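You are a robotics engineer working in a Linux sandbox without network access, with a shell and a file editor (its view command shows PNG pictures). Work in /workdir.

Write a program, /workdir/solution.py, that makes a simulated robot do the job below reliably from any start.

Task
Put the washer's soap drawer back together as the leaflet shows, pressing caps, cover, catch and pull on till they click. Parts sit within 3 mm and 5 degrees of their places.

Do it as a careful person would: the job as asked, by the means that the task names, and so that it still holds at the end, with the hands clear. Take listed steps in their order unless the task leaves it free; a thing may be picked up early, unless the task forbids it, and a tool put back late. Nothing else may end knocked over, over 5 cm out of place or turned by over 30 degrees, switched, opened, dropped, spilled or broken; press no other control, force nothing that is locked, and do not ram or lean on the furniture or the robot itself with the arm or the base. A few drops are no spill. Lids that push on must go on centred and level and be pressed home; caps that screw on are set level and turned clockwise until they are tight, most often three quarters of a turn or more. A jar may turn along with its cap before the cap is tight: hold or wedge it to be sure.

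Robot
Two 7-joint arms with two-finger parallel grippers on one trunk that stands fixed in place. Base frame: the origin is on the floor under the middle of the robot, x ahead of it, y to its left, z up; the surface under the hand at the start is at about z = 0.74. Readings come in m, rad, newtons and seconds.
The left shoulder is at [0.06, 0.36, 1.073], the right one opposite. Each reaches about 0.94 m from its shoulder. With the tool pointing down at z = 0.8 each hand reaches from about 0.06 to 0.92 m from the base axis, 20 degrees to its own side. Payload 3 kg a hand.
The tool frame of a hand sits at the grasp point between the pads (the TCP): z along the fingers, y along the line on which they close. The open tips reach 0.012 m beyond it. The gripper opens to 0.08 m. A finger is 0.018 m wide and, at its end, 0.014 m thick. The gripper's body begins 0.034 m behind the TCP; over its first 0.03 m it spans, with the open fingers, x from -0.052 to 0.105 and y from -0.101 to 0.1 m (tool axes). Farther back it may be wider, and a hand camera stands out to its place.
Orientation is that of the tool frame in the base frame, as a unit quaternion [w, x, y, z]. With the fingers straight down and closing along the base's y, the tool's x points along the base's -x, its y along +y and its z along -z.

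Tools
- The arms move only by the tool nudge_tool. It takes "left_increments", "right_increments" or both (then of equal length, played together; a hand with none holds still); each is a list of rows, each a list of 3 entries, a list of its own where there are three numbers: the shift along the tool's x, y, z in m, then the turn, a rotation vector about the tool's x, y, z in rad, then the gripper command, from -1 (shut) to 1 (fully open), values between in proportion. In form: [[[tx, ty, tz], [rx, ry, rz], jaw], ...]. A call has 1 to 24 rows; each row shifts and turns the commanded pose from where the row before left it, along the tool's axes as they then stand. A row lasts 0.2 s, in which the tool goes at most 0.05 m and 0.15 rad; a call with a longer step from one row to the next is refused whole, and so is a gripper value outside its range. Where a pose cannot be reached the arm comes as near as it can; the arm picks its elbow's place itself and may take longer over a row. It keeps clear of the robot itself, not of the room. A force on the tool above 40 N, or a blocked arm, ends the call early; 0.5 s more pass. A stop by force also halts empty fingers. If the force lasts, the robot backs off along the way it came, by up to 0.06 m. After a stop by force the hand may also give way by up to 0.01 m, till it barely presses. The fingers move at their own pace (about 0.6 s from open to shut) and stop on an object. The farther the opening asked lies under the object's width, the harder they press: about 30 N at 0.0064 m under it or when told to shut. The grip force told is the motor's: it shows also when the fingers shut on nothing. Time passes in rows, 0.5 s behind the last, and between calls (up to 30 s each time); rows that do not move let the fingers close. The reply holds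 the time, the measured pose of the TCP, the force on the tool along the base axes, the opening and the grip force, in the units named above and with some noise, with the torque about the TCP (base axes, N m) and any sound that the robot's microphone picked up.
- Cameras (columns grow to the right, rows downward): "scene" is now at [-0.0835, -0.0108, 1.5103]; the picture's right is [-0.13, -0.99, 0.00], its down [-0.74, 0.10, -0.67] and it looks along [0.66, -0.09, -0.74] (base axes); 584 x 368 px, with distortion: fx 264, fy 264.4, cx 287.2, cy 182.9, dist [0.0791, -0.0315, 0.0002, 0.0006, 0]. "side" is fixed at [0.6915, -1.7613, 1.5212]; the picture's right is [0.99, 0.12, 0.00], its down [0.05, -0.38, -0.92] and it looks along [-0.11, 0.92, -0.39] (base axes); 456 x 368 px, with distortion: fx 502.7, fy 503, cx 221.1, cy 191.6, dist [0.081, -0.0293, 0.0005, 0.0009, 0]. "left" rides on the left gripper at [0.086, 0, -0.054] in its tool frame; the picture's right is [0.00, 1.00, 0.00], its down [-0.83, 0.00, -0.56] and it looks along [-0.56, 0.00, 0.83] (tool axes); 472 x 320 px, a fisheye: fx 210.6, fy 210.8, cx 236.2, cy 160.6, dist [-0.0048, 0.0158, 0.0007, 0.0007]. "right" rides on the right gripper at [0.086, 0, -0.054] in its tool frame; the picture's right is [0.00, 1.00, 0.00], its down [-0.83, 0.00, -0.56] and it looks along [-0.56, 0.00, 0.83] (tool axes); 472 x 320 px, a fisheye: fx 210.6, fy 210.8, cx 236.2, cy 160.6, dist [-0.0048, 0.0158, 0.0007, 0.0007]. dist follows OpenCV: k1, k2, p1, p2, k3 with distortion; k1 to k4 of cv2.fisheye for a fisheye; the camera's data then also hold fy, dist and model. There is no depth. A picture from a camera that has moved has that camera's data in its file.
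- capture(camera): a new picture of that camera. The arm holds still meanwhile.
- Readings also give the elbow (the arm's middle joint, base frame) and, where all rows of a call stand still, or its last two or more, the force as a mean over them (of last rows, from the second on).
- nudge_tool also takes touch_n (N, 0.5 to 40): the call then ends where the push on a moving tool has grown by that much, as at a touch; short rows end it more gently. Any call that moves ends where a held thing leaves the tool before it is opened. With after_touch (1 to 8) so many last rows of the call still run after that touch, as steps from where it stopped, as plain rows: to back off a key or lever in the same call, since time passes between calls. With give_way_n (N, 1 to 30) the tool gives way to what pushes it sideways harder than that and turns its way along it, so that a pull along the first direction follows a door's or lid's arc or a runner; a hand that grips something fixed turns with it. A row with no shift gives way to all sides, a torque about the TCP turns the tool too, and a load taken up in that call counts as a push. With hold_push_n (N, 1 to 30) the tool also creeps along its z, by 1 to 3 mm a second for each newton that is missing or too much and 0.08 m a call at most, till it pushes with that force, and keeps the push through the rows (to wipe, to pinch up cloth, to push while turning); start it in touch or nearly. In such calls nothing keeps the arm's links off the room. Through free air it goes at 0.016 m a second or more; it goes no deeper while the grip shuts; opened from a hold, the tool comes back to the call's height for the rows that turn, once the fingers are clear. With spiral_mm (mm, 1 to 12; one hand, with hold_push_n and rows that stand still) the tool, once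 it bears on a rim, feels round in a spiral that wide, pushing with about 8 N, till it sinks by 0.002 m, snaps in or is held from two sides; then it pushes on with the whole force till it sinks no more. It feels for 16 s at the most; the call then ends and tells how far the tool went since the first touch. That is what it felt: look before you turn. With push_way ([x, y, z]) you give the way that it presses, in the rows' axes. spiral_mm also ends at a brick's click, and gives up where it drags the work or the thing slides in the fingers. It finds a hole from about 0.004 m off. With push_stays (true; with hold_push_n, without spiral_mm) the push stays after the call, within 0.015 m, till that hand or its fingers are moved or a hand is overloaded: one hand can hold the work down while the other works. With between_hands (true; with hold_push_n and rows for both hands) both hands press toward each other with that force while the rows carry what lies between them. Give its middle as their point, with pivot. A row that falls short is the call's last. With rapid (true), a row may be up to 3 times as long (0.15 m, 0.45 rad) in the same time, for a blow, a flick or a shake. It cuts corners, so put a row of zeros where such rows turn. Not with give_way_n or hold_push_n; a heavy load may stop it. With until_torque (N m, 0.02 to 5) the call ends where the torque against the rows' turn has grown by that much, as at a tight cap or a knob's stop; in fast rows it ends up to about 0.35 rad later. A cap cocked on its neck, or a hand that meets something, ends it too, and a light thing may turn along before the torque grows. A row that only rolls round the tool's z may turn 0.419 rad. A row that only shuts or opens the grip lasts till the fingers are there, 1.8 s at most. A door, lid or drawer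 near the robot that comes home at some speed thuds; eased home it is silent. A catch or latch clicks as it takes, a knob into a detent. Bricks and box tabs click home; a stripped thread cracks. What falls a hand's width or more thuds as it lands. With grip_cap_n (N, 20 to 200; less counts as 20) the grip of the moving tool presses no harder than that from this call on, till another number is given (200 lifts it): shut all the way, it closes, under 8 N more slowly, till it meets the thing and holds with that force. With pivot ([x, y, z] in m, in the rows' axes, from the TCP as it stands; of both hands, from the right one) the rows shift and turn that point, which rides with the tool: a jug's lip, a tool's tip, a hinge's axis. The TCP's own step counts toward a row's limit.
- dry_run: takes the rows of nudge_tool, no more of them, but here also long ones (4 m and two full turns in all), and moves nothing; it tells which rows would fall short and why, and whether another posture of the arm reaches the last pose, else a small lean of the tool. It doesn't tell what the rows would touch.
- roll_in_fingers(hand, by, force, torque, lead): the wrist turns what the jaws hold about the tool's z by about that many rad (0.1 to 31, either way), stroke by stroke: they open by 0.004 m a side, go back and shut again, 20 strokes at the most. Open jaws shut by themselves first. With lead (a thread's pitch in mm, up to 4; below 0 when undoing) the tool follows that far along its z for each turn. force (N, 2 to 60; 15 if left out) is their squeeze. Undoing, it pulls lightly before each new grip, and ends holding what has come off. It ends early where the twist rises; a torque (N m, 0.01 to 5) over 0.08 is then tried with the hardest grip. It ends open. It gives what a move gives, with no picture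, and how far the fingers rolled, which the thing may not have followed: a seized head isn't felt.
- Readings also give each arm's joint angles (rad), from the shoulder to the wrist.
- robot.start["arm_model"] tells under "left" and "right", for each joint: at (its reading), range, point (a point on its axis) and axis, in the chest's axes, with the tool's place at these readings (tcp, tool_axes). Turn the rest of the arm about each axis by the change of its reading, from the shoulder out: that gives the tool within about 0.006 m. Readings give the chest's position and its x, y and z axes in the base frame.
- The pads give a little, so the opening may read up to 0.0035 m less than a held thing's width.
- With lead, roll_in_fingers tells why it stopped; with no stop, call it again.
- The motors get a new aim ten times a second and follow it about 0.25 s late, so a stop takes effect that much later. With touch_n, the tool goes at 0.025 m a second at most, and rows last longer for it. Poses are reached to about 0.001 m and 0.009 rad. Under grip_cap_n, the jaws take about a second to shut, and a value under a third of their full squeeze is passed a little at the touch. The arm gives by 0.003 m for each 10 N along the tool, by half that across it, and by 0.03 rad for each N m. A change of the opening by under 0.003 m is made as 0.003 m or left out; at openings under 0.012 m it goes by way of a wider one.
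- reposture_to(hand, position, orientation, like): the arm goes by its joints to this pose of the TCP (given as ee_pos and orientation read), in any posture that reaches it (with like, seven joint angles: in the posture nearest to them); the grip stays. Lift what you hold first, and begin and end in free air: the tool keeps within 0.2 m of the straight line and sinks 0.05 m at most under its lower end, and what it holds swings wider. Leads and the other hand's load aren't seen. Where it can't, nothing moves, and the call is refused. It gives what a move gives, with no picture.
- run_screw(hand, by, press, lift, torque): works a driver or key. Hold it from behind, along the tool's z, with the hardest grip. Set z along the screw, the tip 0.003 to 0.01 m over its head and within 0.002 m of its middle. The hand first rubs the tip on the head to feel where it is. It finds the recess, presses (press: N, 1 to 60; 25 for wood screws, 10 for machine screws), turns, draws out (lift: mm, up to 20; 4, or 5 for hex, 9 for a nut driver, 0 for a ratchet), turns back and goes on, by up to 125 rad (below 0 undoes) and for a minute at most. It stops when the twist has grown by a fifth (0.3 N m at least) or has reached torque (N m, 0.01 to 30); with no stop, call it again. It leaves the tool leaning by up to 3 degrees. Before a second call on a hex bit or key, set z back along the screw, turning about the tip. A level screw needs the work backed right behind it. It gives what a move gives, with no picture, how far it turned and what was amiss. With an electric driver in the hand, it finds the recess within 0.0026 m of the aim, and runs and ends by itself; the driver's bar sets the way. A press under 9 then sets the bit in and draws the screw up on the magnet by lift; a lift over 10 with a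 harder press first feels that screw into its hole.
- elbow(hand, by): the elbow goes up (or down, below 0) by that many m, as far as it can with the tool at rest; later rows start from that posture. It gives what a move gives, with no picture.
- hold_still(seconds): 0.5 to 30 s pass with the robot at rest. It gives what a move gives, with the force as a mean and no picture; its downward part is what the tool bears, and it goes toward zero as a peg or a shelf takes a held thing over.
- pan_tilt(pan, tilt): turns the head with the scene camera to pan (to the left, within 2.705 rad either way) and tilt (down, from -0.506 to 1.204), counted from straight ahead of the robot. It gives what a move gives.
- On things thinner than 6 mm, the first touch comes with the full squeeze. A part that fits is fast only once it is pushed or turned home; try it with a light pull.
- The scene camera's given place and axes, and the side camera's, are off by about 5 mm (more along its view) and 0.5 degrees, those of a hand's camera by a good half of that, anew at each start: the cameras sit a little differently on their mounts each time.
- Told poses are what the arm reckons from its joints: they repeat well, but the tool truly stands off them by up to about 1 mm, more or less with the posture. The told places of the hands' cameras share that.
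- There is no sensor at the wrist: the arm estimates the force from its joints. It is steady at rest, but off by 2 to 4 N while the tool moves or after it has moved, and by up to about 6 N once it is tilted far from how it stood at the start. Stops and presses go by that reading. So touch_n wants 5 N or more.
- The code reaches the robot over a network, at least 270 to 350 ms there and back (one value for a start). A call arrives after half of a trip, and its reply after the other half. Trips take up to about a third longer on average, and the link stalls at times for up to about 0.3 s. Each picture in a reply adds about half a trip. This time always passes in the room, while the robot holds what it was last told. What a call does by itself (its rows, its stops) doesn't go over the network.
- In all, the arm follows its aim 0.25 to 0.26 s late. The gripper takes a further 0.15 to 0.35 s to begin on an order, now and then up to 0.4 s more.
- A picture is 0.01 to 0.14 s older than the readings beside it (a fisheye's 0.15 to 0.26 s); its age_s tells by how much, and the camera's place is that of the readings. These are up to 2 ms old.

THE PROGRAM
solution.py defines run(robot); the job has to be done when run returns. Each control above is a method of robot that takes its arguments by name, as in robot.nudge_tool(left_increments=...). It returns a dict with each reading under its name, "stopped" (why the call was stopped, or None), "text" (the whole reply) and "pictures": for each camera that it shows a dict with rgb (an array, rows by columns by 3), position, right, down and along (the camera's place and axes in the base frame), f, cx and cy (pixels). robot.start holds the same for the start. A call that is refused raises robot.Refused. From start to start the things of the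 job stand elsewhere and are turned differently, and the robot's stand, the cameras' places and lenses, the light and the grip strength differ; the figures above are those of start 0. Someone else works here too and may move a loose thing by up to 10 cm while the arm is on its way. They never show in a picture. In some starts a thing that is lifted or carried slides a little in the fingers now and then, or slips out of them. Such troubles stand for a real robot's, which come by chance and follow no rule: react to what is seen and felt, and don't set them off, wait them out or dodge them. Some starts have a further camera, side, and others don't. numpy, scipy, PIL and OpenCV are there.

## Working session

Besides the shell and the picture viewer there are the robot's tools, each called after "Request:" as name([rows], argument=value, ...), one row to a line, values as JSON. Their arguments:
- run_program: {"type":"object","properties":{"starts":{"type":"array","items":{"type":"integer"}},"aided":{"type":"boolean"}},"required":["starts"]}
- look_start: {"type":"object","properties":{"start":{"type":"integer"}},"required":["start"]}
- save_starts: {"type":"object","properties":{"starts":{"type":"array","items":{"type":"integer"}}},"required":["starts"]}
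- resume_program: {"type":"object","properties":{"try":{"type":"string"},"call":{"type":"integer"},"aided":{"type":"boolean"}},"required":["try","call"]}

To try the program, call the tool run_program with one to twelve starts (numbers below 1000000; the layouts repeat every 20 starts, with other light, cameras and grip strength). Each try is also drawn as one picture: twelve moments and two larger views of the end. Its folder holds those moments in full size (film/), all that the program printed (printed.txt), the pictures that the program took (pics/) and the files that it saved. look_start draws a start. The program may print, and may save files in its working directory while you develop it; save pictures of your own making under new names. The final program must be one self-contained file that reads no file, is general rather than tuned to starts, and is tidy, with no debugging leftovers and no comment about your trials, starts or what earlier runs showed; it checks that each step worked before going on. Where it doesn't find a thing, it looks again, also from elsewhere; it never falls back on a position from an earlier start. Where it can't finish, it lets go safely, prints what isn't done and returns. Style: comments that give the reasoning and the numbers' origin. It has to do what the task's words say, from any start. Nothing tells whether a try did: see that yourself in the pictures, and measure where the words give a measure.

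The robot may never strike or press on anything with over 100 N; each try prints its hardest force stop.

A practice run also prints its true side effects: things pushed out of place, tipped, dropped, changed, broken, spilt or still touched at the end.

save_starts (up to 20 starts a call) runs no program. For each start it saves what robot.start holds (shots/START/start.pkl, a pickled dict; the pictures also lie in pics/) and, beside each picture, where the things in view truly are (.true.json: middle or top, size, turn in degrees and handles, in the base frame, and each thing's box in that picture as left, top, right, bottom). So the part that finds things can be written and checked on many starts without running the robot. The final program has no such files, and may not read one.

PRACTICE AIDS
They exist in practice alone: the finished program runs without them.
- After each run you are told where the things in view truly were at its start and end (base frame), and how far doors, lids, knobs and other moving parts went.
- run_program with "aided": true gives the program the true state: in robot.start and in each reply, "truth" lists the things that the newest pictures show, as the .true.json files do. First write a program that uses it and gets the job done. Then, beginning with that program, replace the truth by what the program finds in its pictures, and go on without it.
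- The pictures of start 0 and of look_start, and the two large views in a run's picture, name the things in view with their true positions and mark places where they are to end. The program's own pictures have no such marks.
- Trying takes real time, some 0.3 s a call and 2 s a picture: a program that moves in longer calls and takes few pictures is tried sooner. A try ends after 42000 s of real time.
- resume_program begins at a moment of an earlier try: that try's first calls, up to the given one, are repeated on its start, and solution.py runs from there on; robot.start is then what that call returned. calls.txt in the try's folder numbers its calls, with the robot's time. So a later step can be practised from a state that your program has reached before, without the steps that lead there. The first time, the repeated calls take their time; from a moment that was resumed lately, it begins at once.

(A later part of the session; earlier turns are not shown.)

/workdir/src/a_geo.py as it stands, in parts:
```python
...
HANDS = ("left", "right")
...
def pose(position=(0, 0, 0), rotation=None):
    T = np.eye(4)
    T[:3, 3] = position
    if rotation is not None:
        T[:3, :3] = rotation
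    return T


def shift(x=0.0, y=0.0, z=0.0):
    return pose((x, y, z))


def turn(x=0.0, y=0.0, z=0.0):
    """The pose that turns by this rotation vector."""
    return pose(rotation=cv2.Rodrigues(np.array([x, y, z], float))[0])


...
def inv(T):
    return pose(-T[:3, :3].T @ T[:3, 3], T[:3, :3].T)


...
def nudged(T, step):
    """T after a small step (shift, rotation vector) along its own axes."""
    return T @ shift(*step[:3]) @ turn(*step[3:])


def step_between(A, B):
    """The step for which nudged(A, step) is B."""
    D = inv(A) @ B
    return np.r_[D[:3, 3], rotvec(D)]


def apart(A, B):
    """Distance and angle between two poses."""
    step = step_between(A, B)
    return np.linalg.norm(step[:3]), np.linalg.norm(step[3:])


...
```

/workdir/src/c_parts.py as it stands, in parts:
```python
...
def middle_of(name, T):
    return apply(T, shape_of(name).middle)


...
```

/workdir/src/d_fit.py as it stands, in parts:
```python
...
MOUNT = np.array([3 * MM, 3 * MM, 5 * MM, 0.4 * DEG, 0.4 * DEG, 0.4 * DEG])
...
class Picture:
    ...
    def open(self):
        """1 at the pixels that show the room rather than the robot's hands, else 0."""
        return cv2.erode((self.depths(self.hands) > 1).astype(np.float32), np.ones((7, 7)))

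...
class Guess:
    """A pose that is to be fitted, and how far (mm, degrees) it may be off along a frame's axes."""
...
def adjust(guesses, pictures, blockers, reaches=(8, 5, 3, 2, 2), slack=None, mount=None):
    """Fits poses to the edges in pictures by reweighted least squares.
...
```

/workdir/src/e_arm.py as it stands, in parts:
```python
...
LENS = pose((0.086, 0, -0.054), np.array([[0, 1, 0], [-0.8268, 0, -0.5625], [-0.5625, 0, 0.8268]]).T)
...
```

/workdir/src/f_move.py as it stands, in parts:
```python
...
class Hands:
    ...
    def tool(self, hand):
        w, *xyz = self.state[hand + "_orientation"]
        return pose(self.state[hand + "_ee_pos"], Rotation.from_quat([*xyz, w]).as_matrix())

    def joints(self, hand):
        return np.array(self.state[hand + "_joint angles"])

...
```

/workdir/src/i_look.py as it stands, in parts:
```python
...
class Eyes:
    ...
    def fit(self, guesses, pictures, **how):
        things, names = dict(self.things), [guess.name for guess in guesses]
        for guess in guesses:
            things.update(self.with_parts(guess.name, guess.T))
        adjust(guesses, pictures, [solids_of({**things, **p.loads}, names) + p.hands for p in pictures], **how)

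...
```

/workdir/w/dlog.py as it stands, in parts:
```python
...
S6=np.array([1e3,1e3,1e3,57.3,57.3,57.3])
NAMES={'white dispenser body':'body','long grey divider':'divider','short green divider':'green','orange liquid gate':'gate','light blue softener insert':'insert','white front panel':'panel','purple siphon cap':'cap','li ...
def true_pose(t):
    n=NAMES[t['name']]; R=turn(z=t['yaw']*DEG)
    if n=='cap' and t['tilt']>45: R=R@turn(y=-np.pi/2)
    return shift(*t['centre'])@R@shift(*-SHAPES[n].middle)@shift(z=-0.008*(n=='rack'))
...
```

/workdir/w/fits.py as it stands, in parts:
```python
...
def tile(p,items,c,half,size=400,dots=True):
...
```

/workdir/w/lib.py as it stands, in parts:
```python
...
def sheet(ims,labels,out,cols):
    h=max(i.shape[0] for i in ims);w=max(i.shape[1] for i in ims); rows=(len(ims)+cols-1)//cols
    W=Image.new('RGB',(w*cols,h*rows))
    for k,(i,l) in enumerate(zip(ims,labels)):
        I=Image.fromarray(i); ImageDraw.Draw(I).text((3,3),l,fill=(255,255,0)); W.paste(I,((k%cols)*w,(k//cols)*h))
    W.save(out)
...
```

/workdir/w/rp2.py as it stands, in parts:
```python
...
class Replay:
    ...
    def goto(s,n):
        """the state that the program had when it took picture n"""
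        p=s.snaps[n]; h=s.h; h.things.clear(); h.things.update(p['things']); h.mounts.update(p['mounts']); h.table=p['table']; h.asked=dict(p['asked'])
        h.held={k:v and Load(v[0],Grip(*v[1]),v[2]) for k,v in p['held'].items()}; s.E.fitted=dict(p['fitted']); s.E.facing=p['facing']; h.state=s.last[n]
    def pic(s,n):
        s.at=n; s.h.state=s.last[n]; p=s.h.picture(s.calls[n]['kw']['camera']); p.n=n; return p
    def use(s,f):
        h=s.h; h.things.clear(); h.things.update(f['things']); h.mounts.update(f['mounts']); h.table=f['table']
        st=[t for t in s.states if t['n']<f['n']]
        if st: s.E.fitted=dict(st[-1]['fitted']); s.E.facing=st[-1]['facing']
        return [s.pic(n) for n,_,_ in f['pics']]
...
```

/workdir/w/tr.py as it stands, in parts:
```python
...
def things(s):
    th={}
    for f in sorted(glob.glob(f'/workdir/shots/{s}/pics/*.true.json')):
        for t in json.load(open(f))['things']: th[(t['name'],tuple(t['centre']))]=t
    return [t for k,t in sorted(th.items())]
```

View /workdir/w/m.png

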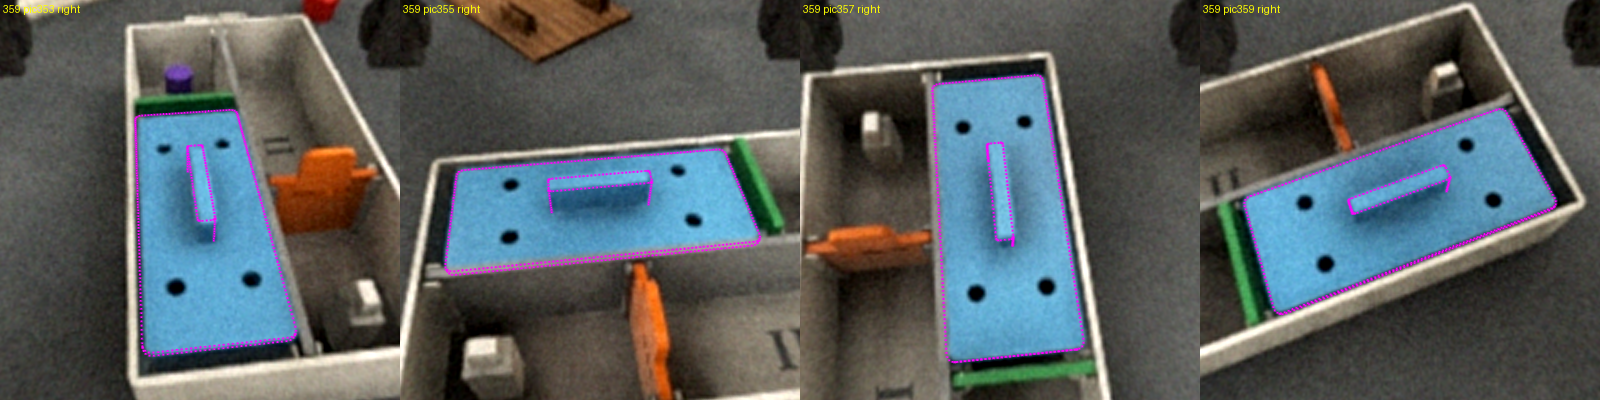

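```bash
cd /workdir; head -42 runs/014_start131/out.txt | cut -c1-190; python3 w/fits.py 014_start131 25::0 
```

```text
[18] survey leaflet:0.93/0.71 body:0.80/0.72
  [25] locate body 0.71/0.00 moved 2.7 up [ 0.   -0.01  1.  ] err [1.2 0.  3. ]
  [25] calibrate fit body moved [ 0.1 -0.5 -1.8 -0.1 -0.1 -0.7] sup [0.5  0.83 0.84] [1149  855 1175] err [ 0.8 -0.2  1.2]
  [25] calibrate fit body moved [ 0.2  0.6 -2.2  0.4  0.  -1.2] sup [0.46 0.71 0.78] [1198  883 1142] err [-2.3  8.5  0.7]
[25] TROUBLE the body moved while the cameras were being set in calibrate<survey<look_round<fit_part
[42] survey leaflet:0.89/0.00 body:0.72/0.00
  [49] locate body 0.77/0.00 moved 3.1 up [ 0.   -0.02  1.  ] err [ 0.1 -0.2  0.1]
  [49] calibrate fit body moved [-0.1  0.2  0.4 -0.2  0.2 -1.7] sup [0.69 0.82 0.84] [1120  864 1168] err [ 0.3 -0.1  0.4]
  [49] calibrate fit body moved [ 0.3 -0.2  0.3  0.2 -0.2 -1.7] sup [0.64 0.7  0.78] [1176  883 1133] err [-2.5  8.6  0.3]
  [56] locate body 0.61/0.00 moved 4.5 up [-0.   -0.01  1.  ] err [-0.   0.7  4.8]
  [56] calibrate fit body moved [-0.4  2.1 -3.2  0.2 -0.1 -0.3] sup [0.73 0.76 0.74] [823 840 899] err [1.6 1.9 1.7]
  [56] calibrate fit body moved [ 0.6 -2.2 -3.2 -0.2  0.1 -0.1] sup [0.62 0.64 0.65] [827 840 898] err [-1.5 10.5  1.7]
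  mounts [ 3.39  3.28  1.66  1.29 -1.1   2.27] [ 0.03  3.48  5.21  0.15 -0.08  0.22] table 0.7417
[56] survey rack:0.88/0.70 panel:0.92/0.60 insert:0.80/0.71 cover:0.88/0.32 green:0.75/0.51 gate:0.72/0.59 catch:0.70/0.32 cap1:0.81/0.67 cap2:0.60/0.52 divider:0.83/0.63 pull:0.68/0.36
  [63] locate divider 0.87/0.76 moved 10.2 up [ 0.02 -0.01  1.  ] err [1.1 0.1 1.9]
[63] pick divider
  [67] pick fit divider moved [-1.3  2.   0.1  0.9  2.  -0.3] sup [0.86] [369] err [-0.6  0.6  2. ]
  [71] sink left 0.2 xy [-0.4 -0.3] 
  [72] close True 3.4 of 3.6
[73] CARRY divider left pitch -1>0 seat askew False width 4 open 28 t=485
[75] TROUBLE the divider is not seen in the fingers in in_fingers<align<insert<advance
[92] survey leaflet:0.94/0.00 body:0.76/0.00
[92] survey rack:0.88/0.00 panel:0.81/0.00 insert:0.80/0.00 cover:0.88/0.00 green:0.68/0.21 gate:0.69/0.46 catch:0.81/0.00 cap1:0.83/0.00 cap2:0.82/0.00 pull:0.90/0.52
[92] CARRY divider left pitch -1>0 seat askew False width 4 open 28 t=537
[95] TROUBLE the divider is not seen in the fingers in in_fingers<align<insert<advance
[112] survey leaflet:0.85/0.00 body:0.75/0.00
[112] survey rack:0.87/0.00 panel:0.96/0.00 insert:0.84/0.00 cover:0.88/0.00 green:0.69/0.00 gate:0.70/0.00 catch:0.84/0.00 cap1:0.82/0.00 cap2:0.69/0.00 pull:0.89/0.47
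[112] CARRY divider left pitch -1>0 table askew False width 4 open 28 t=601
  [117] sink left -0.1 xy [ 0.  -0.9] stop
  [124] locate divider 0.80/0.54 moved 1.6 up [-0.01 -0.01  1.  ] err [ 1.6 -0.3  1.2]
[124] pick divider
  [130] pick fit divider moved [ 1.4  0.6  0.9  0.7 -0.1  2. ] sup [0.87] [367] err [1.3 1.1 2.1]
  [134] sink left -1.0 xy [ 0.1 -0.2] 
  [135] close True 3.4 of 3.6
[136] CARRY divider right pitch 1>0 seat askew False width 4 open 28 t=655
  [138] in fingers 0.84 off nominal [ 0.2 -1.1 -0.2 -0.1 -0.7  0.3] err [1.4 0.5 1.4]
  [138] locate body 0.74/0.00 moved 3.4 up [ 0.   -0.01  1.  ] err [1.4 1.7 1.6]
  [143] in fingers 0.74 off nominal [-0.3 -1.  -0.3  0.  -0.8  0.2] err [1.5 1.2 1. ]
  [143] relate fit divider moved [-0.1 -0.1  0.2  0.  -0.2 -0. ] sup [0.83 0.72] [187 291] err [1.7 1.1 1.2]
  [143] relate fit body moved [ 0.  -0.   0.   0.1  0.1  0. ] sup [0.76 0.73] [494 722] err [1.4 2.  1.8]
  [147] sink left -0.2 xy [-0.4  1.2] stop
  [154] locate body 0.74/0.00 moved 0.6 up [0. 0. 1.] err [1.8 0.7 1.5]
```

View /workdir/w/m.png

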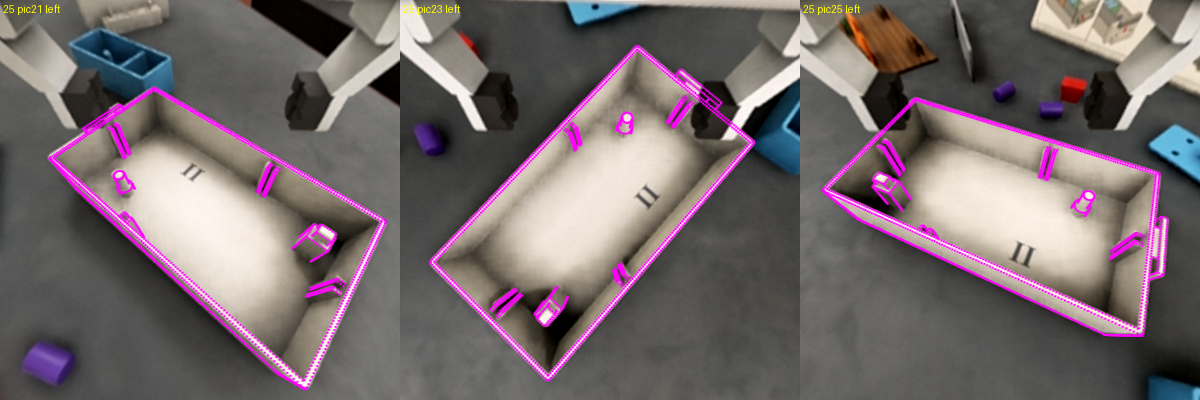

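```bash
cd /workdir; cat > /tmp/a.py <<'E'
exec(open('/workdir/w/rp2.py').read())
np.set_printoptions(precision=2,suppress=True,linewidth=200)
R=Replay('014_start131'); h=R.h
print(R.calls[21]['out'].keys(), {k:v for k,v in R.calls[21]['out']['pictures']['left'].items() if k!='rgb'})
print(R.calls[21]['out']['text'])
print(R.calls[20]['out']['text'])
for n in (21,23,25,45,47,49):
    p=R.pic(n); print(n,R.calls[n-1]['out']['time'],R.calls[n]['out'].get('time'),step_between(h.tool(p.hand),p.tool)*S6,h.joints(p.hand))
E
python3 /tmp/a.py
```

```text
dict_keys(['stopped', 'text', 'taken', 'truth', 'pictures']) {'position': array([0.64, 0.08, 0.94]), 'right': array([ 0.87, -0.49,  0.01]), 'down': array([-0.43, -0.75,  0.5 ]), 'along': array([-0.24, -0.43, -0.87]), 'f': 210.6, 'cx': 236.2, 'cy': 160.6, 'fy': 210.8, 'dist': array([-0.  ,  0.02,  0.  ,  0.  ]), 'model': 'fisheye', 'age_s': 0.201}
taken
time: 41.0
left_ee_pos: [0.6, 0.0071, 0.8843]
left_orientation: [-0.016, 0.864, 0.502, 0.037]
left_ft_force: [0.7, 0.7, -0.3]
left_moment: [0.05, 0.07, -0.09]
left_opening: 0.08
left_grasp_force: 0.2
left_joint angles: [0.564, 0.52, 0.031, 1.843, -0.138, 0.782, -1.398]
left_elbow: [0.252, 0.2358, 1.3059]
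right_ee_pos: [0.4194, -0.575, 1.0223]
right_orientation: [-0.001, 0.0, 1.0, -0.004]
right_ft_force: [1.2, 0.9, 0.9]
right_moment: [0.01, 0.12, 0.09]
right_opening: 0.08
right_grasp_force: 0.0
right_joint angles: [-0.08, -0.363, -0.449, 2.553, -0.204, 0.925, -0.38]
right_elbow: [0.0149, -0.392, 1.3952]
left joints allow a turn about the tool's z of: [2.618, -4.014]
chest position: [-0.0001, 0.0003, 1.073]
chest axes: [[1.0, -0.0001, 0.0001], [0.0001, 1.0, -0.0002], [-0.0001, 0.0002, 1.0]]Traceback (most recent call last):
  File "/tmp/a.py", line 8, in <module>
    p=R.pic(n); print(n,R.calls[n-1]['out']['time'],R.calls[n]['out'].get('time'),step_between(h.tool(p.hand),p.tool)*S6,h.joints(p.hand))
                                                                                                                      ^^
NameError: name 'S6' is not defined
```

```bash
cd /workdir; cat > /tmp/a.py <<'E'
exec(open('/workdir/w/rp2.py').read())
np.set_printoptions(precision=2,suppress=True,linewidth=200); S6=np.array([1e3,1e3,1e3,57.3,57.3,57.3])
R=Replay('014_start131'); h=R.h
for n in (21,23,25,45,47,49):
    p=R.pic(n); print(n,R.calls[n-1]['out']['time'],step_between(h.tool(p.hand),p.tool)*S6,h.joints(p.hand),len(R.calls[n-1]['kw'][p.hand+'_increments']))
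# all runs: how far the capture's pose is from the last reading
import glob
for d in sorted(glob.glob('runs/014*/log.pkl')):
    R=Replay(d.split('/')[1]); h=R.h; L=[]
    for n,e in R.calls.items():
        if e['call']=='capture':
            c=e['kw']['camera']; s=e['out']['pictures'][c]; h.state=R.last[n]
            T=pose(s['position'],Rotation.from_matrix(np.array([s['right'],s['down'],s['along']]).T).as_matrix())@inv(LENS)
            a,b=apart(h.tool(c),T); L.append((n,round(a*1e3,1),round(b*57.3,2)))
    print(d.split('/')[1],np.median(np.array(L),0),[l for l in L if l[1]>0.8 or l[2]>0.3][:12])
E
python3 /tmp/a.py
```

```text
21 41.0 [-0.64  0.43  0.08  0.08 -0.06 -0.07] [ 0.56  0.52  0.03  1.84 -0.14  0.78 -1.4 ] 17
23 44.8 [ 0.13 -0.96 -1.1  -0.    0.08  0.16] [ 0.67  1.03 -0.14  0.93  0.15  1.71  0.02] 12
25 48.3 [ 0.78 -0.37 -1.2   0.04  0.02 -0.08] [ 0.99  0.56 -0.4   1.83  0.38  0.83  1.16] 10
45 90.8 [-0.38  0.41 -1.21 -0.05  0.02  0.01] [ 1.13  0.61 -0.58  1.84  0.34  0.81 -1.7 ] 17
47 94.9 [ 0.64 -0.81 -1.33  0.03 -0.05  0.06] [ 0.93  1.12 -0.67  0.91  0.56  1.78 -0.14] 12
49 99.0 [ 0.81 -0.39 -0.85  0.1   0.07 -0.04] [ 1.46  0.83 -0.98  1.78  0.89  1.04  0.88] 10
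014_start121 [383.     1.4    0.19] [(3, np.float64(0.9), np.float64(0.17)), (5, np.float64(1.5), np.float64(0.17)), (7, np.float64(1.0), np.float64(0.11)), (9, np.float64(1.6), np.float64(0.23)), (12, np.float64(1.6), np.float64(0.21)), (14, np.float64(1.5), np.float64(0.13)), (16, np.float64(1.8), np.float64(0.31)), (18, np.float64(1.6), np.float64(0.28)), (21, np.float64(1.4), np.float64(0.16)), (23, np.float64(1.1), np.float64(0.22)), (25, np.float64(1.4), np.float64(0.13)), (28, np.float64(1.3), np.float64(0.43))]
014_start122 [260.     1.7    0.13] [(3, np.float64(1.6), np.float64(0.11)), (5, np.float64(1.6), np.float64(0.08)), (7, np.float64(1.7), np.float64(0.08)), (9, np.float64(1.6), np.float64(0.13)), (12, np.float64(2.0), np.float64(0.14)), (14, np.float64(1.4), np.float64(0.14)), (16, np.float64(2.3), np.float64(0.12)), (18, np.float64(2.1), np.float64(0.16)), (21, np.float64(1.7), np.float64(0.11)), (23, np.float64(1.5), np.float64(0.27)), (25, np.float64(1.6), np.float64(0.15)), (28, np.float64(1.8), np.float64(0.04))]
014_start123 [236.     1.15   0.17] [(3, np.float64(1.5), np.float64(0.15)), (5, np.float64(1.0), np.float64(0.3)), (7, np.float64(1.2), np.float64(0.27)), (9, np.float64(1.3), np.float64(0.19)), (12, np.float64(1.4), np.float64(0.07)), (14, np.float64(1.7), np.float64(0.28)), (16, np.float64(1.3), np.float64(0.17)), (18, np.float64(1.1), np.float64(0.08)), (21, np.float64(1.2), np.float64(0.17)), (25, np.float64(0.9), np.float64(0.32)), (28, np.float64(1.3), np.float64(0.19)), (30, np.float64(1.1), np.float64(0.14))]
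014_start124 [417.     1.6    0.13] [(3, np.float64(2.1), np.float64(0.13)), (5, np.float64(1.6), np.float64(0.14)), (7, np.float64(1.4), np.float64(0.22)), (9, np.float64(1.5), np.float64(0.29)), (12, np.float64(1.9), np.float64(0.1)), (14, np.float64(1.8), np.float64(0.23)), (16, np.float64(3.1), np.float64(0.24)), (18, np.float64(1.2), np.float64(0.08)), (21, np.float64(1.9), np.float64(0.1)), (23, np.float64(1.4), np.float64(0.3)), (25, np.float64(0.9), np.float64(0.13)), (28, np.float64(1.7), np.float64(0.11))]
014_start125 [411.     1.7    0.14] [(3, np.float64(1.9), np.float64(0.15)), (5, np.float64(0.9), np.float64(0.19)), (7, np.float64(1.7), np.float64(0.24)), (9, np.float64(2.0), np.float64(0.25)), (12, np.float64(1.4), np.float64(0.13)), (14, np.float64(1.7), np.float64(0.05)), (16, np.float64(1.8), np.float64(0.08)), (18, np.float64(1.7), np.float64(0.17)), (21, np.float64(1.5), np.float64(0.18)), (23, np.float64(1.9), np.float64(0.25)), (25, np.float64(1.5), np.float64(0.34)), (29, np.float64(1.7), np.float64(0.21))]
014_start128 [205.5    1.1    0.17] [(3, np.float64(1.4), np.float64(0.22)), (7, np.float64(0.8), np.float64(0.31)), (12, np.float64(1.3), np.float64(0.11)), (14, np.float64(2.7), np.float64(0.19)), (16, np.float64(1.7), np.float64(0.08)), (18, np.float64(1.4), np.float64(0.21)), (21, np.float64(1.4), np.float64(0.13)), (23, np.float64(1.2), np.float64(0.06)), (28, np.float64(1.6), np.float64(0.15)), (30, np.float64(1.6), np.float64(0.15)), (32, np.float64(1.1), np.float64(0.11)), (35, np.float64(0.9), np.float64(0.07))]
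014_start129 [699.     1.4    0.13] [(3, np.float64(1.1), np.float64(0.09)), (5, np.float64(1.5), np.float64(0.08)), (7, np.float64(1.3), np.float64(0.09)), (9, np.float64(1.4), np.float64(0.06)), (12, np.float64(1.5), np.float64(0.03)), (14, np.float64(2.1), np.float64(0.32)), (16, np.float64(1.1), np.float64(0.16)), (18, np.float64(1.3), np.float64(0.05)), (23, np.float64(1.1), np.float64(0.25)), (25, np.float64(1.6), np.float64(0.05)), (28, np.float64(1.4), np.float64(0.1)), (30, np.float64(1.7), np.float64(0.26))]
014_start130 [259.     1.6    0.15] [(3, np.float64(1.6), np.float64(0.31)), (5, np.float64(1.3), np.float64(0.12)), (7, np.float64(2.2), np.float64(0.11)), (9, np.float64(2.3), np.float64(0.16)), (12, np.float64(2.0), np.float64(0.12)), (14, np.float64(2.1), np.float64(0.01)), (16, np.float64(3.1), np.float64(0.16)), (18, np.float64(1.8), np.float64(0.15)), (21, np.float64(1.6), np.float64(0.14)), (23, np.float64(1.5), np.float64(0.12)), (25, np.float64(1.0), np.float64(0.25)), (28, np.float64(2.7), np.float64(0.45))]
014_start131 [635.    1.5   0.1] [(3, np.float64(1.5), np.float64(0.05)), (5, np.float64(1.3), np.float64(0.55)), (7, np.float64(1.5), np.float64(0.15)), (9, np.float64(1.7), np.float64(0.27)), (12, np.float64(1.7), np.float64(0.24)), (14, np.float64(1.4), np.float64(0.22)), (16, np.float64(2.0), np.float64(0.11)), (18, np.float64(1.7), np.float64(0.16)), (23, np.float64(1.5), np.float64(0.18)), (25, np.float64(1.5), np.float64(0.09)), (27, np.float64(1.8), np.float64(0.03)), (29, np.float64(1.4), np.float64(0.07))]
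014_start136 [233.5    1.6    0.13] [(3, np.float64(1.6), np.float64(0.14)), (5, np.float64(1.6), np.float64(0.05)), (7, np.float64(1.9), np.float64(0.09)), (9, np.float64(1.5), np.float64(0.1)), (12, np.float64(1.8), np.float64(0.27)), (14, np.float64(1.5), np.float64(0.06)), (16, np.float64(1.5), np.float64(0.17)), (18, np.float64(1.6), np.float64(0.08)), (21, np.float64(1.3), np.float64(0.27)), (23, np.float64(1.6), np.float64(0.05)), (25, np.float64(1.4), np.float64(0.23)), (28, np.float64(1.2), np.float64(0.1))]
```

```bash
cd /workdir; cat > w/t12.py <<'E'
"""settling after moves"""
exec(open('/workdir/w/rp2.py').read())
np.set_printoptions(precision=2,suppress=True,linewidth=200); S6=np.array([1e3,1e3,1e3,57.3,57.3,57.3])
R=Replay(sys.argv[1]); h=R.h; a,b=int(sys.argv[2]),int(sys.argv[3])
h.state=R.start; cmd={k:h.tool(k) for k in HANDS}
for n,e in R.calls.items():
    if e['call']=='capture':
        c=e['kw']['camera']; s=e['out']['pictures'][c]
        T=pose(s['position'],Rotation.from_matrix(np.array([s['right'],s['down'],s['along']]).T).as_matrix())@inv(LENS)
        if a<=n<=b: print(n,'capture',c,(T-cmd[c])[:3,3]*1e3,(cmd[c][:3,:3]@step_between(cmd[c],T)[3:])*57.3)
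        continue
    if 'left_opening' not in e['out']: continue
    h.state=e['out']; lab=''
    for k in HANDS:
        rows=e['kw'].get(k+'_increments',[]); was=cmd[k]
        for r in rows: cmd[k]=nudged(cmd[k],np.r_[r[0],r[1]])
        if rows:
            lab=f'{k[0]} {len(rows):2d} last {cmd[k][:3,:3]@rows[-1][0]*1e3}'
            if e['out']['stopped']: cmd[k]=h.tool(k); lab+=' STOP'
    if a<=n<=b: print(n,'%.1f'%e['out']['time'],*[f'{k[0]} {(h.tool(k)-cmd[k])[:3,3]*1e3}' for k in HANDS],lab)
E
python3 w/t12.py 014_start122 1 62
```

```text
1 2.2 l [ 0.4 -0.1 -0.2] r [-0.7  0.2 -0.1] r  7 last [-27.99 -20.7   -0.18]
2 5.2 l [-0.23 -0.2  -0.21] r [-0.3  0.7 -0.1] l 10 last [-29.33  22.6  -10.54]
3 capture left [-1.04  0.13  1.14] [-0.05  0.12 -0.16]
4 8.6 l [-0.55 -1.42  1.84] r [-0.6  0.3 -0.1] l  6 last [37.79 -3.11 -8.41]
5 capture left [-1.64 -1.3   3.02] [-0.19  0.16 -0.26]
6 12.3 l [-0.09  0.67  0.1 ] r [-0.8  0.5  0.1] l  8 last [ -6.63 -35.82  -0.42]
7 capture left [-1.28  0.8   1.34] [ 0.2  -0.12 -0.26]
8 15.7 l [ 0.67 -0.94 -0.3 ] r [-0.6  0.3  0.2] l  6 last [-38.32   5.91  -5.95]
9 capture left [-0.14 -0.98  1.06] [ 0.13  0.07 -0.21]
10 19.4 l [ 0.37 -0.44  0.62] r [-0.5  0.3 -0. ] l 12 last [-23.28  30.08   2.87]
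11 21.1 l [ 0.67 -0.94  0.72] r [-0.12  0.86 -0.71] r  4 last [ 15.46  25.76 -13.52]
12 capture right [ 0.53 -0.98 -0.2 ] [ 0.01  0.15 -0.22]
13 23.6 l [ 0.57 -0.94  0.72] r [-0.54 -0.16  0.43] r  6 last [37.59  4.82 -7.62]
14 capture right [ 0.05 -1.39 -0.04] [-0.16 -0.1  -0.06]
15 26.8 l [ 0.87 -1.14  0.72] r [ 0.18 -0.66 -0.87] r  9 last [-7.34 35.14 -0.17]
16 capture right [ 0.78 -2.17  0.72] [-0.01 -0.05  0.05]
17 29.5 l [ 0.87 -1.14  0.62] r [-0.04 -0.1   0.64] r  6 last [-38.09  -5.97  -6.2 ]
18 capture right [ 0.85 -1.98  0.62] [ 0.01 -0.1   0.06]
19 39.5 l [ 0.87 -0.74  0.52] r [-0.05  0.17  0.12] r 12 last [-22.26 -29.35   3.17]
20 44.2 l [ 1.23 -1.26 -0.68] r [-0.15  0.57  0.12] l 19 last [-23.78 -29.85 -10.32]
21 capture left [ 0.48 -0.72  0.73] [-0.07 -0.14  0.16]
22 47.7 l [ 0.73 -0.64 -0.26] r [-0.15  0.27  0.02] l 10 last [-3.16 -1.69  1.61]
23 capture left [-0.01 -0.1   0.99] [-0.09 -0.13 -0.  ]
24 51.9 l [ 0.78 -0.9  -0.24] r [-0.05  0.27  0.12] l 10 last [-6.57  5.11  1.54]
25 capture left [-0.31 -0.97  0.87] [-0.05  0.32  0.15]
26 58.9 l [ 1.52 -1.25  0.58] r [-0.05  0.27  0.12] l 20 last [-28.65  26.25   2.94]
27 63.3 l [ 1.62 -1.25  0.48] r [ 0.71 -1.   -0.19] r 14 last [-14.67  34.06 -11.1 ]
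28 capture right [ 1.19 -2.71  0.03] [-0.18 -0.02 -0.23]
29 66.8 l [ 1.62 -1.25  0.48] r [ 1.25 -1.14  0.53] r 10 last [ 3.74 -1.58  1.24]
30 capture right [ 1.88 -3.1   0.79] [ 0.04  0.1  -0.22]
31 71.0 l [ 1.52 -1.25  0.48] r [ 0.98 -0.23  0.51] r 10 last [-4.63 -3.23  1.59]
32 capture right [ 1.56 -1.86  0.52] [-0.02  0.23 -0.26]
33 75.1 l [ 1.62 -1.35  0.48] r [ 2.04 -0.69  1.14] r 10 last [-15.93  34.36  -0.51]
34 capture right [ 2.82 -2.43  1.05] [-0.25 -0.12 -0.29]
35 83.1 l [ 1.52 -1.35  0.48] r [ 1.46 -0.45 -0.16] r 12 last [-4.88  3.55  0.11]
36 capture right [ 1.89 -2.06  0.27] [-0.15  0.09 -0.24]
37 114.0 l [ 1.72 -1.15  0.48] r [0.37 0.33 0.07] r 24 last [-28.67 -26.67  -0.01]
38 115.9 l [ 1.82 -1.55  0.58] r [-0.23  0.48  0.25] r  2 last [-33.16 -20.74  -1.89]
39 119.8 l [0.19 0.01 0.23] r [0.47 0.58 0.15] l 10 last [-11.53 -27.08 -17.41]
40 121.8 l [1.09 0.01 0.13] r [0.37 0.58 0.15] l  1 last [0. 0. 0.]
41 124.1 l [0.43 0.26 0.84] r [0.27 0.58 0.15] l  5 last [ 0.31 -0.39 -4.64]
42 capture left [-0.36  0.59  1.86] [-0.03 -0.1   0.08]
43 126.5 l [ 0.91 -0.25  0.92] r [0.37 0.58 0.15] l  1 last [-1.37  0.92 -0.37]
44 128.3 l [0.3  0.1  0.75] r [0.37 0.58 0.15] l  3 last [-0.17  0.18 -3.97]
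45 130.2 l [0.51 0.03 0.8 ] r [0.37 0.58 0.15] l  3 last [ 0.2  -0.11 -3.92]
46 131.7 l [0.76 0.51 1.16] r [0.37 0.58 0.15] l  2 last [-0.06  0.   -4.03]
47 133.3 l [0.66 0.41 0.66] r [0.37 0.58 0.15] l  1 last [0. 0. 0.]
48 135.0 l [0.39 0.13 0.76] r [0.47 0.58 0.05] l  3 last [ 0.02  0.03 10.  ]
49 139.4 l [1.2  0.77 0.1 ] r [0.67 0.38 0.05] l 16 last [-12.48 -26.64  -0.65]
50 capture left [-0.04  0.92  1.5 ] [-0.15 -0.33 -0.05]
51 142.0 l [1.03 0.19 0.34] r [0.57 0.38 0.15] l  1 last [-2.08  0.78 -6.94]
52 143.6 l [1.37 0.48 1.09] r [0.67 0.38 0.15] l  3 last [ 0.1   0.16 -8.42]
53 149.9 l [1.27 0.28 0.99] r [ 0.32 -1.98  0.61] r 19 last [-3.64 26.98 -5.63]
54 capture left [0.31 0.55 2.2 ] [0.01 0.07 0.33]
55 capture right [ 1.18 -3.54  0.26] [ 0.    0.14 -0.2 ]
56 157.1 l [1.07 0.18 0.69] r [-0.43 -0.92  0.65] r 19 last [-20.52  -7.76  -0.28]
57 158.5 l [1.05 0.02 1.18] r [-0.73 -0.92  0.85] l  2 last [ 0.16  0.13 -2.75]
58 160.0 l [1.05 0.27 0.96] r [-0.73 -0.92  0.85] l  2 last [-0.01  0.07 -2.99]
59 164.7 l [0. 0. 0.] r [-0.73 -0.92  0.85] l 17 last [-0.   -0.01 -2.93] STOP
60 166.4 l [0.1 0.  0. ] r [-0.73 -0.92  0.85] l  1 last [0. 0. 0.]
61 168.6 l [-0.2   0.3  -0.42] r [-0.73 -0.92  0.85] l  5 last [-0.    0.   10.38]
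62 170.8 l [-0.2   0.3  -0.62] r [-0.73 -0.92  0.85] l  1 last [0. 0. 0.]
```

```bash
cd /workdir; cat > /tmp/a.py <<'E'
exec(open('/workdir/w/rp2.py').read())
np.set_printoptions(precision=2,suppress=True,linewidth=200); S6=np.array([1e3,1e3,1e3,57.3,57.3,57.3])
R=Replay('014_start131'); h=R.h; E=R.E; ims=[]
for n in (21,23,25,45,47,49):
    R.goto(n); h.mounts['left']=np.eye(4); p=R.pic(n)
    t=[t for t in R.calls[n]['out']['truth'] if NAMES.get(t['name'])=='body'][0]; T=true_pose(t)
    print(n,t['centre'],t['yaw'],t['tilt'],R.calls[n]['out']['pictures']['left']['age_s'])
    if T[:3,0]@h.things['body'][:3,0]<0: print('flip')
    ims.append(tile(p,[('body',T)],middle_of('body',T),0.17))
    g=Guess('body',T,(15,15,15,3,3,10)); adjust([g],[p],[p.hands],reaches=(12,10,8,8,5,5,3,3,2,2)); print('   ',g.support,(g.T-T)[:3,3]*1e3,step_between(T,g.T)[3:]*57.3)
sheet(ims,['']*6,'w/m.png',3)
E
python3 /tmp/a.py
```

```text
21 [0.589, -0.01, 0.766] -70.0 0 0.201
    0.7022037208101738 [-3.37 -1.22 -2.21] [-4.76 -0.6   0.6 ]
23 [0.589, -0.01, 0.766] -70.0 0 0.205
    0.819715829087884 [2.44 0.54 3.06] [ 0.36 -0.04  0.3 ]
25 [0.589, -0.01, 0.766] -70.0 0 0.226
    0.8354730024513334 [0.04 0.03 3.58] [-0.29  0.01  0.62]
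45 [0.589, -0.01, 0.766] -70.0 0 0.225
    0.7255559693434808 [-1.83 -1.07 -0.58] [-3.43 -0.63  0.6 ]
47 [0.589, -0.01, 0.766] -70.0 0 0.209
    0.8217971752678781 [2.17 0.13 3.21] [0.18 0.02 0.29]
49 [0.589, -0.01, 0.766] -70.0 0 0.207
    0.8369242750819081 [0.07 0.34 3.56] [-0.3  -0.01  0.41]
```

View /workdir/w/m.png

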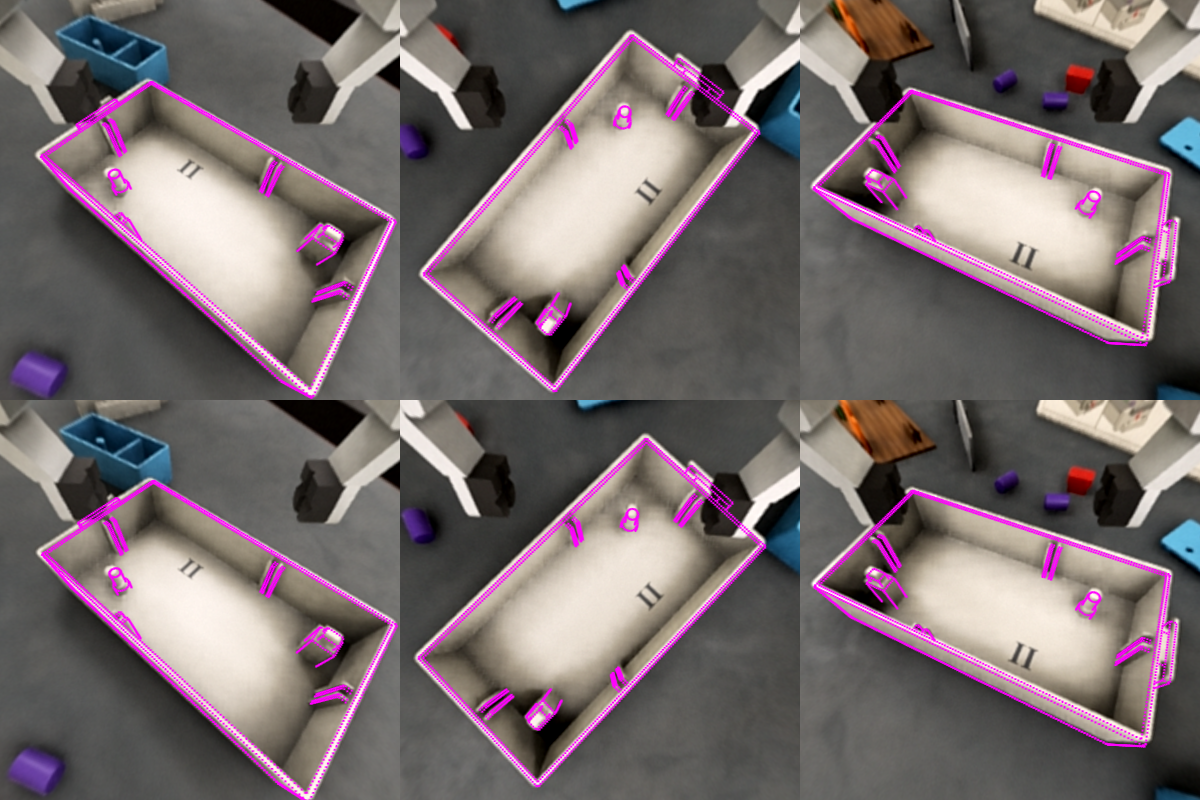

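```bash
cd /workdir; cat > w/t13.py <<'E'
"""calibration from several starts"""
exec(open('/workdir/w/rp2.py').read())
np.set_printoptions(precision=2,suppress=True,linewidth=200); S6=np.array([1e3,1e3,1e3,57.3,57.3,57.3])
import glob
for d in sorted(glob.glob('runs/01[34]*/log.pkl')):
    R=Replay(d.split('/')[1]); h=R.h; E=R.E
    if not R.snaps: continue
    fs=[f for f in R.fits if f['items'][0][0]=='body' and len(f['pics'])==3 and f['n']<60]
    seen=set()
    for f in fs:
        if f['n'] in seen: continue
        seen.add(f['n']); P=R.use(f); hand=P[0].hand; B=f['items'][0][1]; out=[]
        t=[t for t in R.calls[f['n']]['out']['truth'] if NAMES.get(t['name'])=='body'][0]; U=true_pose(t)
        if B[:3,0]@U[:3,0]<0: B=B@turn(z=np.pi)
        for s in np.r_[np.zeros((1,3)),np.eye(3),-np.eye(3)]:
            h.mounts[hand]=shift(*s*MOUNT[:3]); g=Guess('body',B,(15,15,2,0.1,0.1,10))
            E.fit([g],P,reaches=(10,8,8,5,5,3,3,2,2),mount=hand); out.append((g.support,step_between(np.eye(4),h.mounts[hand])*S6,g.found/g.sought,(g.T-U)[:3,3]*1e3))
        b=max(out,key=lambda o:o[0])
        print(d.split('/')[1][4:],f['n'],hand[0],np.array([o[0] for o in out]),b[1],b[2],b[3],'' if np.abs(b[1]-out[0][1]).max()<0.3 else ('FIRST',out[0][1]),flush=True)
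E
timeout 570 python3 w/t13.py
```

```text
start121 25 l [0.85 0.85 0.85 0.85 0.85 0.85 0.85] [-0.28  1.32  1.1  -0.31 -0.02 -0.2 ] [0.8  0.87 0.87] [-0.22 -1.48  1.21] 
start121 32 r [0.82 0.83 0.82 0.82 0.82 0.82 0.82] [ 1.11  1.51 -4.37 -0.22  0.15  0.08] [0.86 0.83 0.78] [ 0.83  0.26 -0.96] 
start122 25 l [0.83 0.83 0.83 0.83 0.83 0.83 0.83] [ 0.05 -0.76  0.9  -0.14  0.01 -0.29] [0.85 0.85 0.82] [-1.64  0.53  0.97] 
start122 32 r [0.84 0.84 0.84 0.84 0.84 0.84 0.84] [-0.36 -0.51 -0.41  0.15 -0.11  0.43] [0.86 0.83 0.83] [ 0.73 -1.34  0.38] 
start123 25 l [0.78 0.78 0.78 0.78 0.78 0.78 0.78] [ 3.85  0.83  0.76 -0.01 -0.18 -0.04] [0.71 0.85 0.77] [-0.16 -0.57 -0.31] 
start123 32 r [0.87 0.87 0.87 0.87 0.87 0.87 0.87] [ 0.84  1.31  2.91 -0.11 -0.1  -0.13] [0.88 0.88 0.86] [-0.82  1.3  -0.05] 
start124 25 l [0.88 0.88 0.88 0.88 0.88 0.53 0.88] [-1.52  3.05  2.08 -0.15 -0.14  0.12] [0.89 0.88 0.89] [ 0.42 -0.69  0.87] 
start124 32 r [0.8  0.81 0.8  0.8  0.8  0.8  0.81] [ 2.82 -0.71 -1.46  0.15  0.35  0.05] [0.82 0.82 0.79] [0.07 0.3  0.49] 
start125 25 l [0.75 0.75 0.75 0.75 0.75 0.75 0.75] [ 0.71  0.16 -2.91  0.3   0.16 -0.09] [0.75 0.78 0.73] [-1.36  0.24 -0.17] 
start125 33 r [0.88 0.88 0.88 0.88 0.88 0.88 0.88] [ 1.48 -0.64 -5.48 -0.13 -0.07  0.33] [0.89 0.88 0.89] [ 0.53 -1.82 -0.55] 
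start128 25 l [0.87 0.87 0.87 0.87 0.86 0.86 0.86] [-0.75  1.35 -0.53 -0.17 -0.11  0.44] [0.87 0.87 0.87] [-0.63  0.38  0.66] 
start128 32 r [0.89 0.89 0.88 0.89 0.88 0.89 0.89] [-0.27  0.16  2.76 -0.05  0.04 -0.84] [0.89 0.88 0.89] [-1.72  0.11  0.8 ] 
start129 25 l [0.88 0.88 0.88 0.88 0.88 0.88 0.88] [ 0.78 -2.01 -2.19  0.01  0.16 -0.12] [0.85 0.9  0.9 ] [-0.54  0.8  -0.04] 
start129 32 r [0.81 0.81 0.81 0.81 0.81 0.81 0.81] [ 1.89  0.26  1.97 -0.22  0.3   0.44] [0.85 0.84 0.73] [ 0.8  -0.94  0.23] 
start130 25 l [0.84 0.84 0.84 0.84 0.84 0.84 0.79] [ 2.59  0.72  1.97 -0.06  0.16  0.01] [0.81 0.86 0.86] [ 0.76 -0.58  1.88] 
start130 32 r [0.84 0.84 0.84 0.84 0.84 0.84 0.84] [-0.48 -0.8  -2.58 -0.17  0.15  0.06] [0.88 0.88 0.77] [-0.67  1.36 -2.59] 
start131 25 l [0.71 0.71 0.84 0.84 0.84 0.71 0.71] [ 0.11 -1.7   2.06 -0.23 -0.34 -0.1 ] [0.85 0.83 0.85] [ 1.12 -0.48  1.29] ('FIRST', array([ 1.19,  0.14,  1.67,  0.31, -0.55,  0.59]))
start131 49 l [0.78 0.78 0.78 0.78 0.78 0.78 0.78] [ 3.39  3.27  1.66  1.29 -1.1   2.27] [0.69 0.82 0.84] [-0.23 -0.31  0.45] 
start131 56 r [0.74 0.61 0.74 0.74 0.74 0.6  0.6 ] [ 0.03  3.48  5.21  0.15 -0.08  0.22] [0.73 0.76 0.74] [1.41 1.85 1.67] 
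start136 25 l [0.85 0.85 0.85 0.85 0.85 0.85 0.85] [-1.42  1.08 -1.7  -0.3   0.13  0.07] [0.87 0.83 0.86] [-0.59 -0.41 -1.72] 
start136 32 r [0.48 0.47 0.5  0.51 0.48 0.47 0.48] [ 4.26 -3.02 13.14 -0.36  0.14  0.4 ] [0.22 0.73 0.77] [ -2.65   3.64 -15.89] ('FIRST', array([1.8 , 1.43, 4.3 , 0.48, 0.13, 0.32]))
start136 57 l [0.84 0.84 0.84 0.84 0.84 0.84 0.84] [-0.91  1.97 -3.14 -0.32  0.    0.25] [0.86 0.83 0.84] [ 0.13 -0.95  0.12] 
```

```bash
cd /workdir; cat > solution.py <<'E'
import numpy as np
def run(robot):
    s=robot.start
    d=np.array(s['right_ee_pos'])-s['left_ee_pos']; d=d*[-1,1,-1]
    for rows in ([[list(map(float,d/6)),[0,0,0],1]]*6, [[[0.0,0.05,0],[0,0,0],1]]*2, [[[-0.2,0.0,0],[0,0,0],1]]*4):
        r=robot.dry_run(left_increments=rows); print({k:v for k,v in r.items()})
E
```

```text
(no output)
```

Request:
run_program(starts=[0], aided=true)

```text
start 0: the program ran to its end; ended at 1 s after 3 calls; force stops 0; side effects: none; picture: runs/015_start0/film.png
truly, at the start (base frame, m): white dispenser body middle [0.556, -0.08, 0.766], turned -121.0 degrees; long grey divider middle [0.697, 0.268, 0.767], turned -153.0 degrees; short green divider middle [0.572, 0.328, 0.772], turned -25.0 degrees; orange liquid gate middle [0.522, 0.218, 0.776], turned -25.0 degrees; light blue softener insert middle [0.785, -0.341, 0.761], turned 85.0 degrees; white front panel middle [0.624, -0.593, 0.775], turned 121.0 degrees; purple siphon cap middle [0.763, -0.245, 0.749], turned 9.0 degrees; purple siphon cap middle [0.677, 0.095, 0.749], turned -158.0 degrees; light blue softener cover middle [0.441, -0.376, 0.753], turned 33.0 degrees; red release catch middle [0.746, -0.196, 0.751], turned -72.0 degrees; silver drawer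 pull middle [0.703, -0.335, 0.75], turned 169.0 degrees; wooden drying rack middle [0.579, 0.258, 0.751], turned -115.0 degrees
truly, at the end (base frame, m): white dispenser body middle [0.556, -0.08, 0.766], turned -121.0 degrees; long grey divider middle [0.697, 0.268, 0.767], turned -153.0 degrees; short green divider middle [0.572, 0.328, 0.772], turned -25.0 degrees; orange liquid gate middle [0.522, 0.218, 0.776], turned -25.0 degrees; light blue softener insert middle [0.785, -0.341, 0.761], turned 85.0 degrees; white front panel middle [0.624, -0.593, 0.775], turned 121.0 degrees; purple siphon cap middle [0.763, -0.245, 0.749], turned 9.0 degrees; purple siphon cap middle [0.677, 0.095, 0.749], turned -158.0 degrees; light blue softener cover middle [0.441, -0.376, 0.753], turned 33.0 degrees; red release catch middle [0.746, -0.196, 0.751], turned -72.0 degrees; silver drawer pull middle [0.703, -0.335, 0.75], turned 169.0 degrees; wooden drying rack middle [0.579, 0.258, 0.751], turned -115.0 degrees
, 0.762]}, {'name': 'silver drawer pull', 'centre': [0.703, -0.335, 0.75], 'size': [0.017, 0.104, 0.02], 'yaw': 169.0, 'tilt': 0, 'foot_top_z': [0.74, 0.76]}, {'name': 'wooden drying rack', 'centre': [0.579, 0.258, 0.751], 'size': [0.22, 0.11, 0.022], 'yaw': -115.0, 'tilt': 0, 'foot_top_z': [0.74, 0.762]}], 'pictures': {}}
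{'stopped': None, 'text': 'left hand would fall short: row 2, 3, 4 (row 2: the arm is stretched; short by 0.025 m and 0.0 rad; no clear posture reaches the last pose from here)', 'left hand would fall short': 'row 2, 3, 4 (row 2: the arm is stretched; short by 0.025 m and 0.0 rad; no clear posture reaches the last pose from here)', 'truth': [{'name': 'white dispenser body', 'centre': [0.556, -0.08, 0.766], 'size': [0.249, 0.125, 0.052], 'yaw': -121.0, 'tilt': 0, 'foot_top_z': [0.74, 0.792]}, {'name': 'long grey divider', 'centre': [0.697, 0.268, 0.767], 'size': [0.232, 0.015, 0.046], 'yaw': -153.0, 'tilt': 3, 'foot_top_z': [0.74, 0.793]}, {'name': 'short green divider', 'centre': [0.572, 0.328, 0.772], 'size': [0.004, 0.056, 0.051], 'yaw': -25.0, 'tilt': 0, 'foot_top_z': [0.746, 0.797]}, {'name': 'orange liquid gate', 'centre': [0.522, 0.218, 0.776], 'size': [0.004, 0.056, 0.06], 'yaw': -25.0, 'tilt': 1, 'foot_top_z': [0.745, 0.806]}, {'name': 'light blue softener insert', 'centre': [0.785, -0.341, 0.761], 'size': [0.132, 0.056, 0.042], 'yaw': 85.0, 'tilt': 0, 'foot_top_z': [0.74, 0.782]}, {'name': 'white front panel', 'centre': [0.624, -0.593, 0.775], 'size': [0.038, 0.15, 0.071], 'yaw': 121.0, 'tilt': 0, 'foot_top_z': [0.74, 0.811]}, {'name': 'purple siphon cap', 'centre': [0.763, -0.245, 0.749], 'size': [0.018, 0.018, 0.027], 'yaw': 9.0, 'tilt': 90, 'foot_top_z': [0.74, 0.758]}, {'name': 'purple siphon cap', 'centre': [0.677, 0.095, 0.749], 'size': [0.018, 0.018, 0.027], 'yaw': -158.0, 'tilt': 90, 'foot_top_z': [0.74, 0.758]}, {'name': 'light blue softener cover', 'centre': [0.441, -0.376, 0.753], 'size': [0.132, 0.055, 0.026], 'yaw': 33.0, 'tilt': 0, 'foot_top_z': [0.74, 0.766]}, {'name': 'red release catch', 'centre': [0.746, -0.196, 0.751], 'size': [0.03, 0.02, 0.022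], 'yaw': -72.0, 'tilt': 0, 'foot_top_z': [0.74, 0.762]}, {'name': 'silver drawer pull', 'centre': [0.703, -0.335, 0.75], 'size': [0.017, 0.104, 0.02], 'yaw': 169.0, 'tilt': 0, 'foot_top_z': [0.74, 0.76]}, {'name': 'wooden drying rack', 'centre': [0.579, 0.258, 0.751], 'size': [0.22, 0.11, 0.022], 'yaw': -115.0, 'tilt': 0, 'foot_top_z': [0.74, 0.762]}], 'pictures': {}}
```

```bash
cd /workdir; cut -c1-330 runs/015_start0/printed.txt
```

```text
{'stopped': None, 'text': 'left hand would fall short: row 4, 5, 6 (row 4: the arm would meet the other arm; short by 0.02 m and 0.0 rad; no clear posture reaches the last pose from here)', 'left hand would fall short': 'row 4, 5, 6 (row 4: the arm would meet the other arm; short by 0.02 m and 0.0 rad; no clear posture reaches t
{'stopped': None, 'text': 'every row is in reach', 'every row is in reach': '', 'truth': [{'name': 'white dispenser body', 'centre': [0.556, -0.08, 0.766], 'size': [0.249, 0.125, 0.052], 'yaw': -121.0, 'tilt': 0, 'foot_top_z': [0.74, 0.792]}, {'name': 'long grey divider', 'centre': [0.697, 0.268, 0.767], 'size': [0.232, 0.015, 0
{'stopped': None, 'text': 'left hand would fall short: row 2, 3, 4 (row 2: the arm is stretched; short by 0.025 m and 0.0 rad; no clear posture reaches the last pose from here)', 'left hand would fall short': 'row 2, 3, 4 (row 2: the arm is stretched; short by 0.025 m and 0.0 rad; no clear posture reaches the last pose from here
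```

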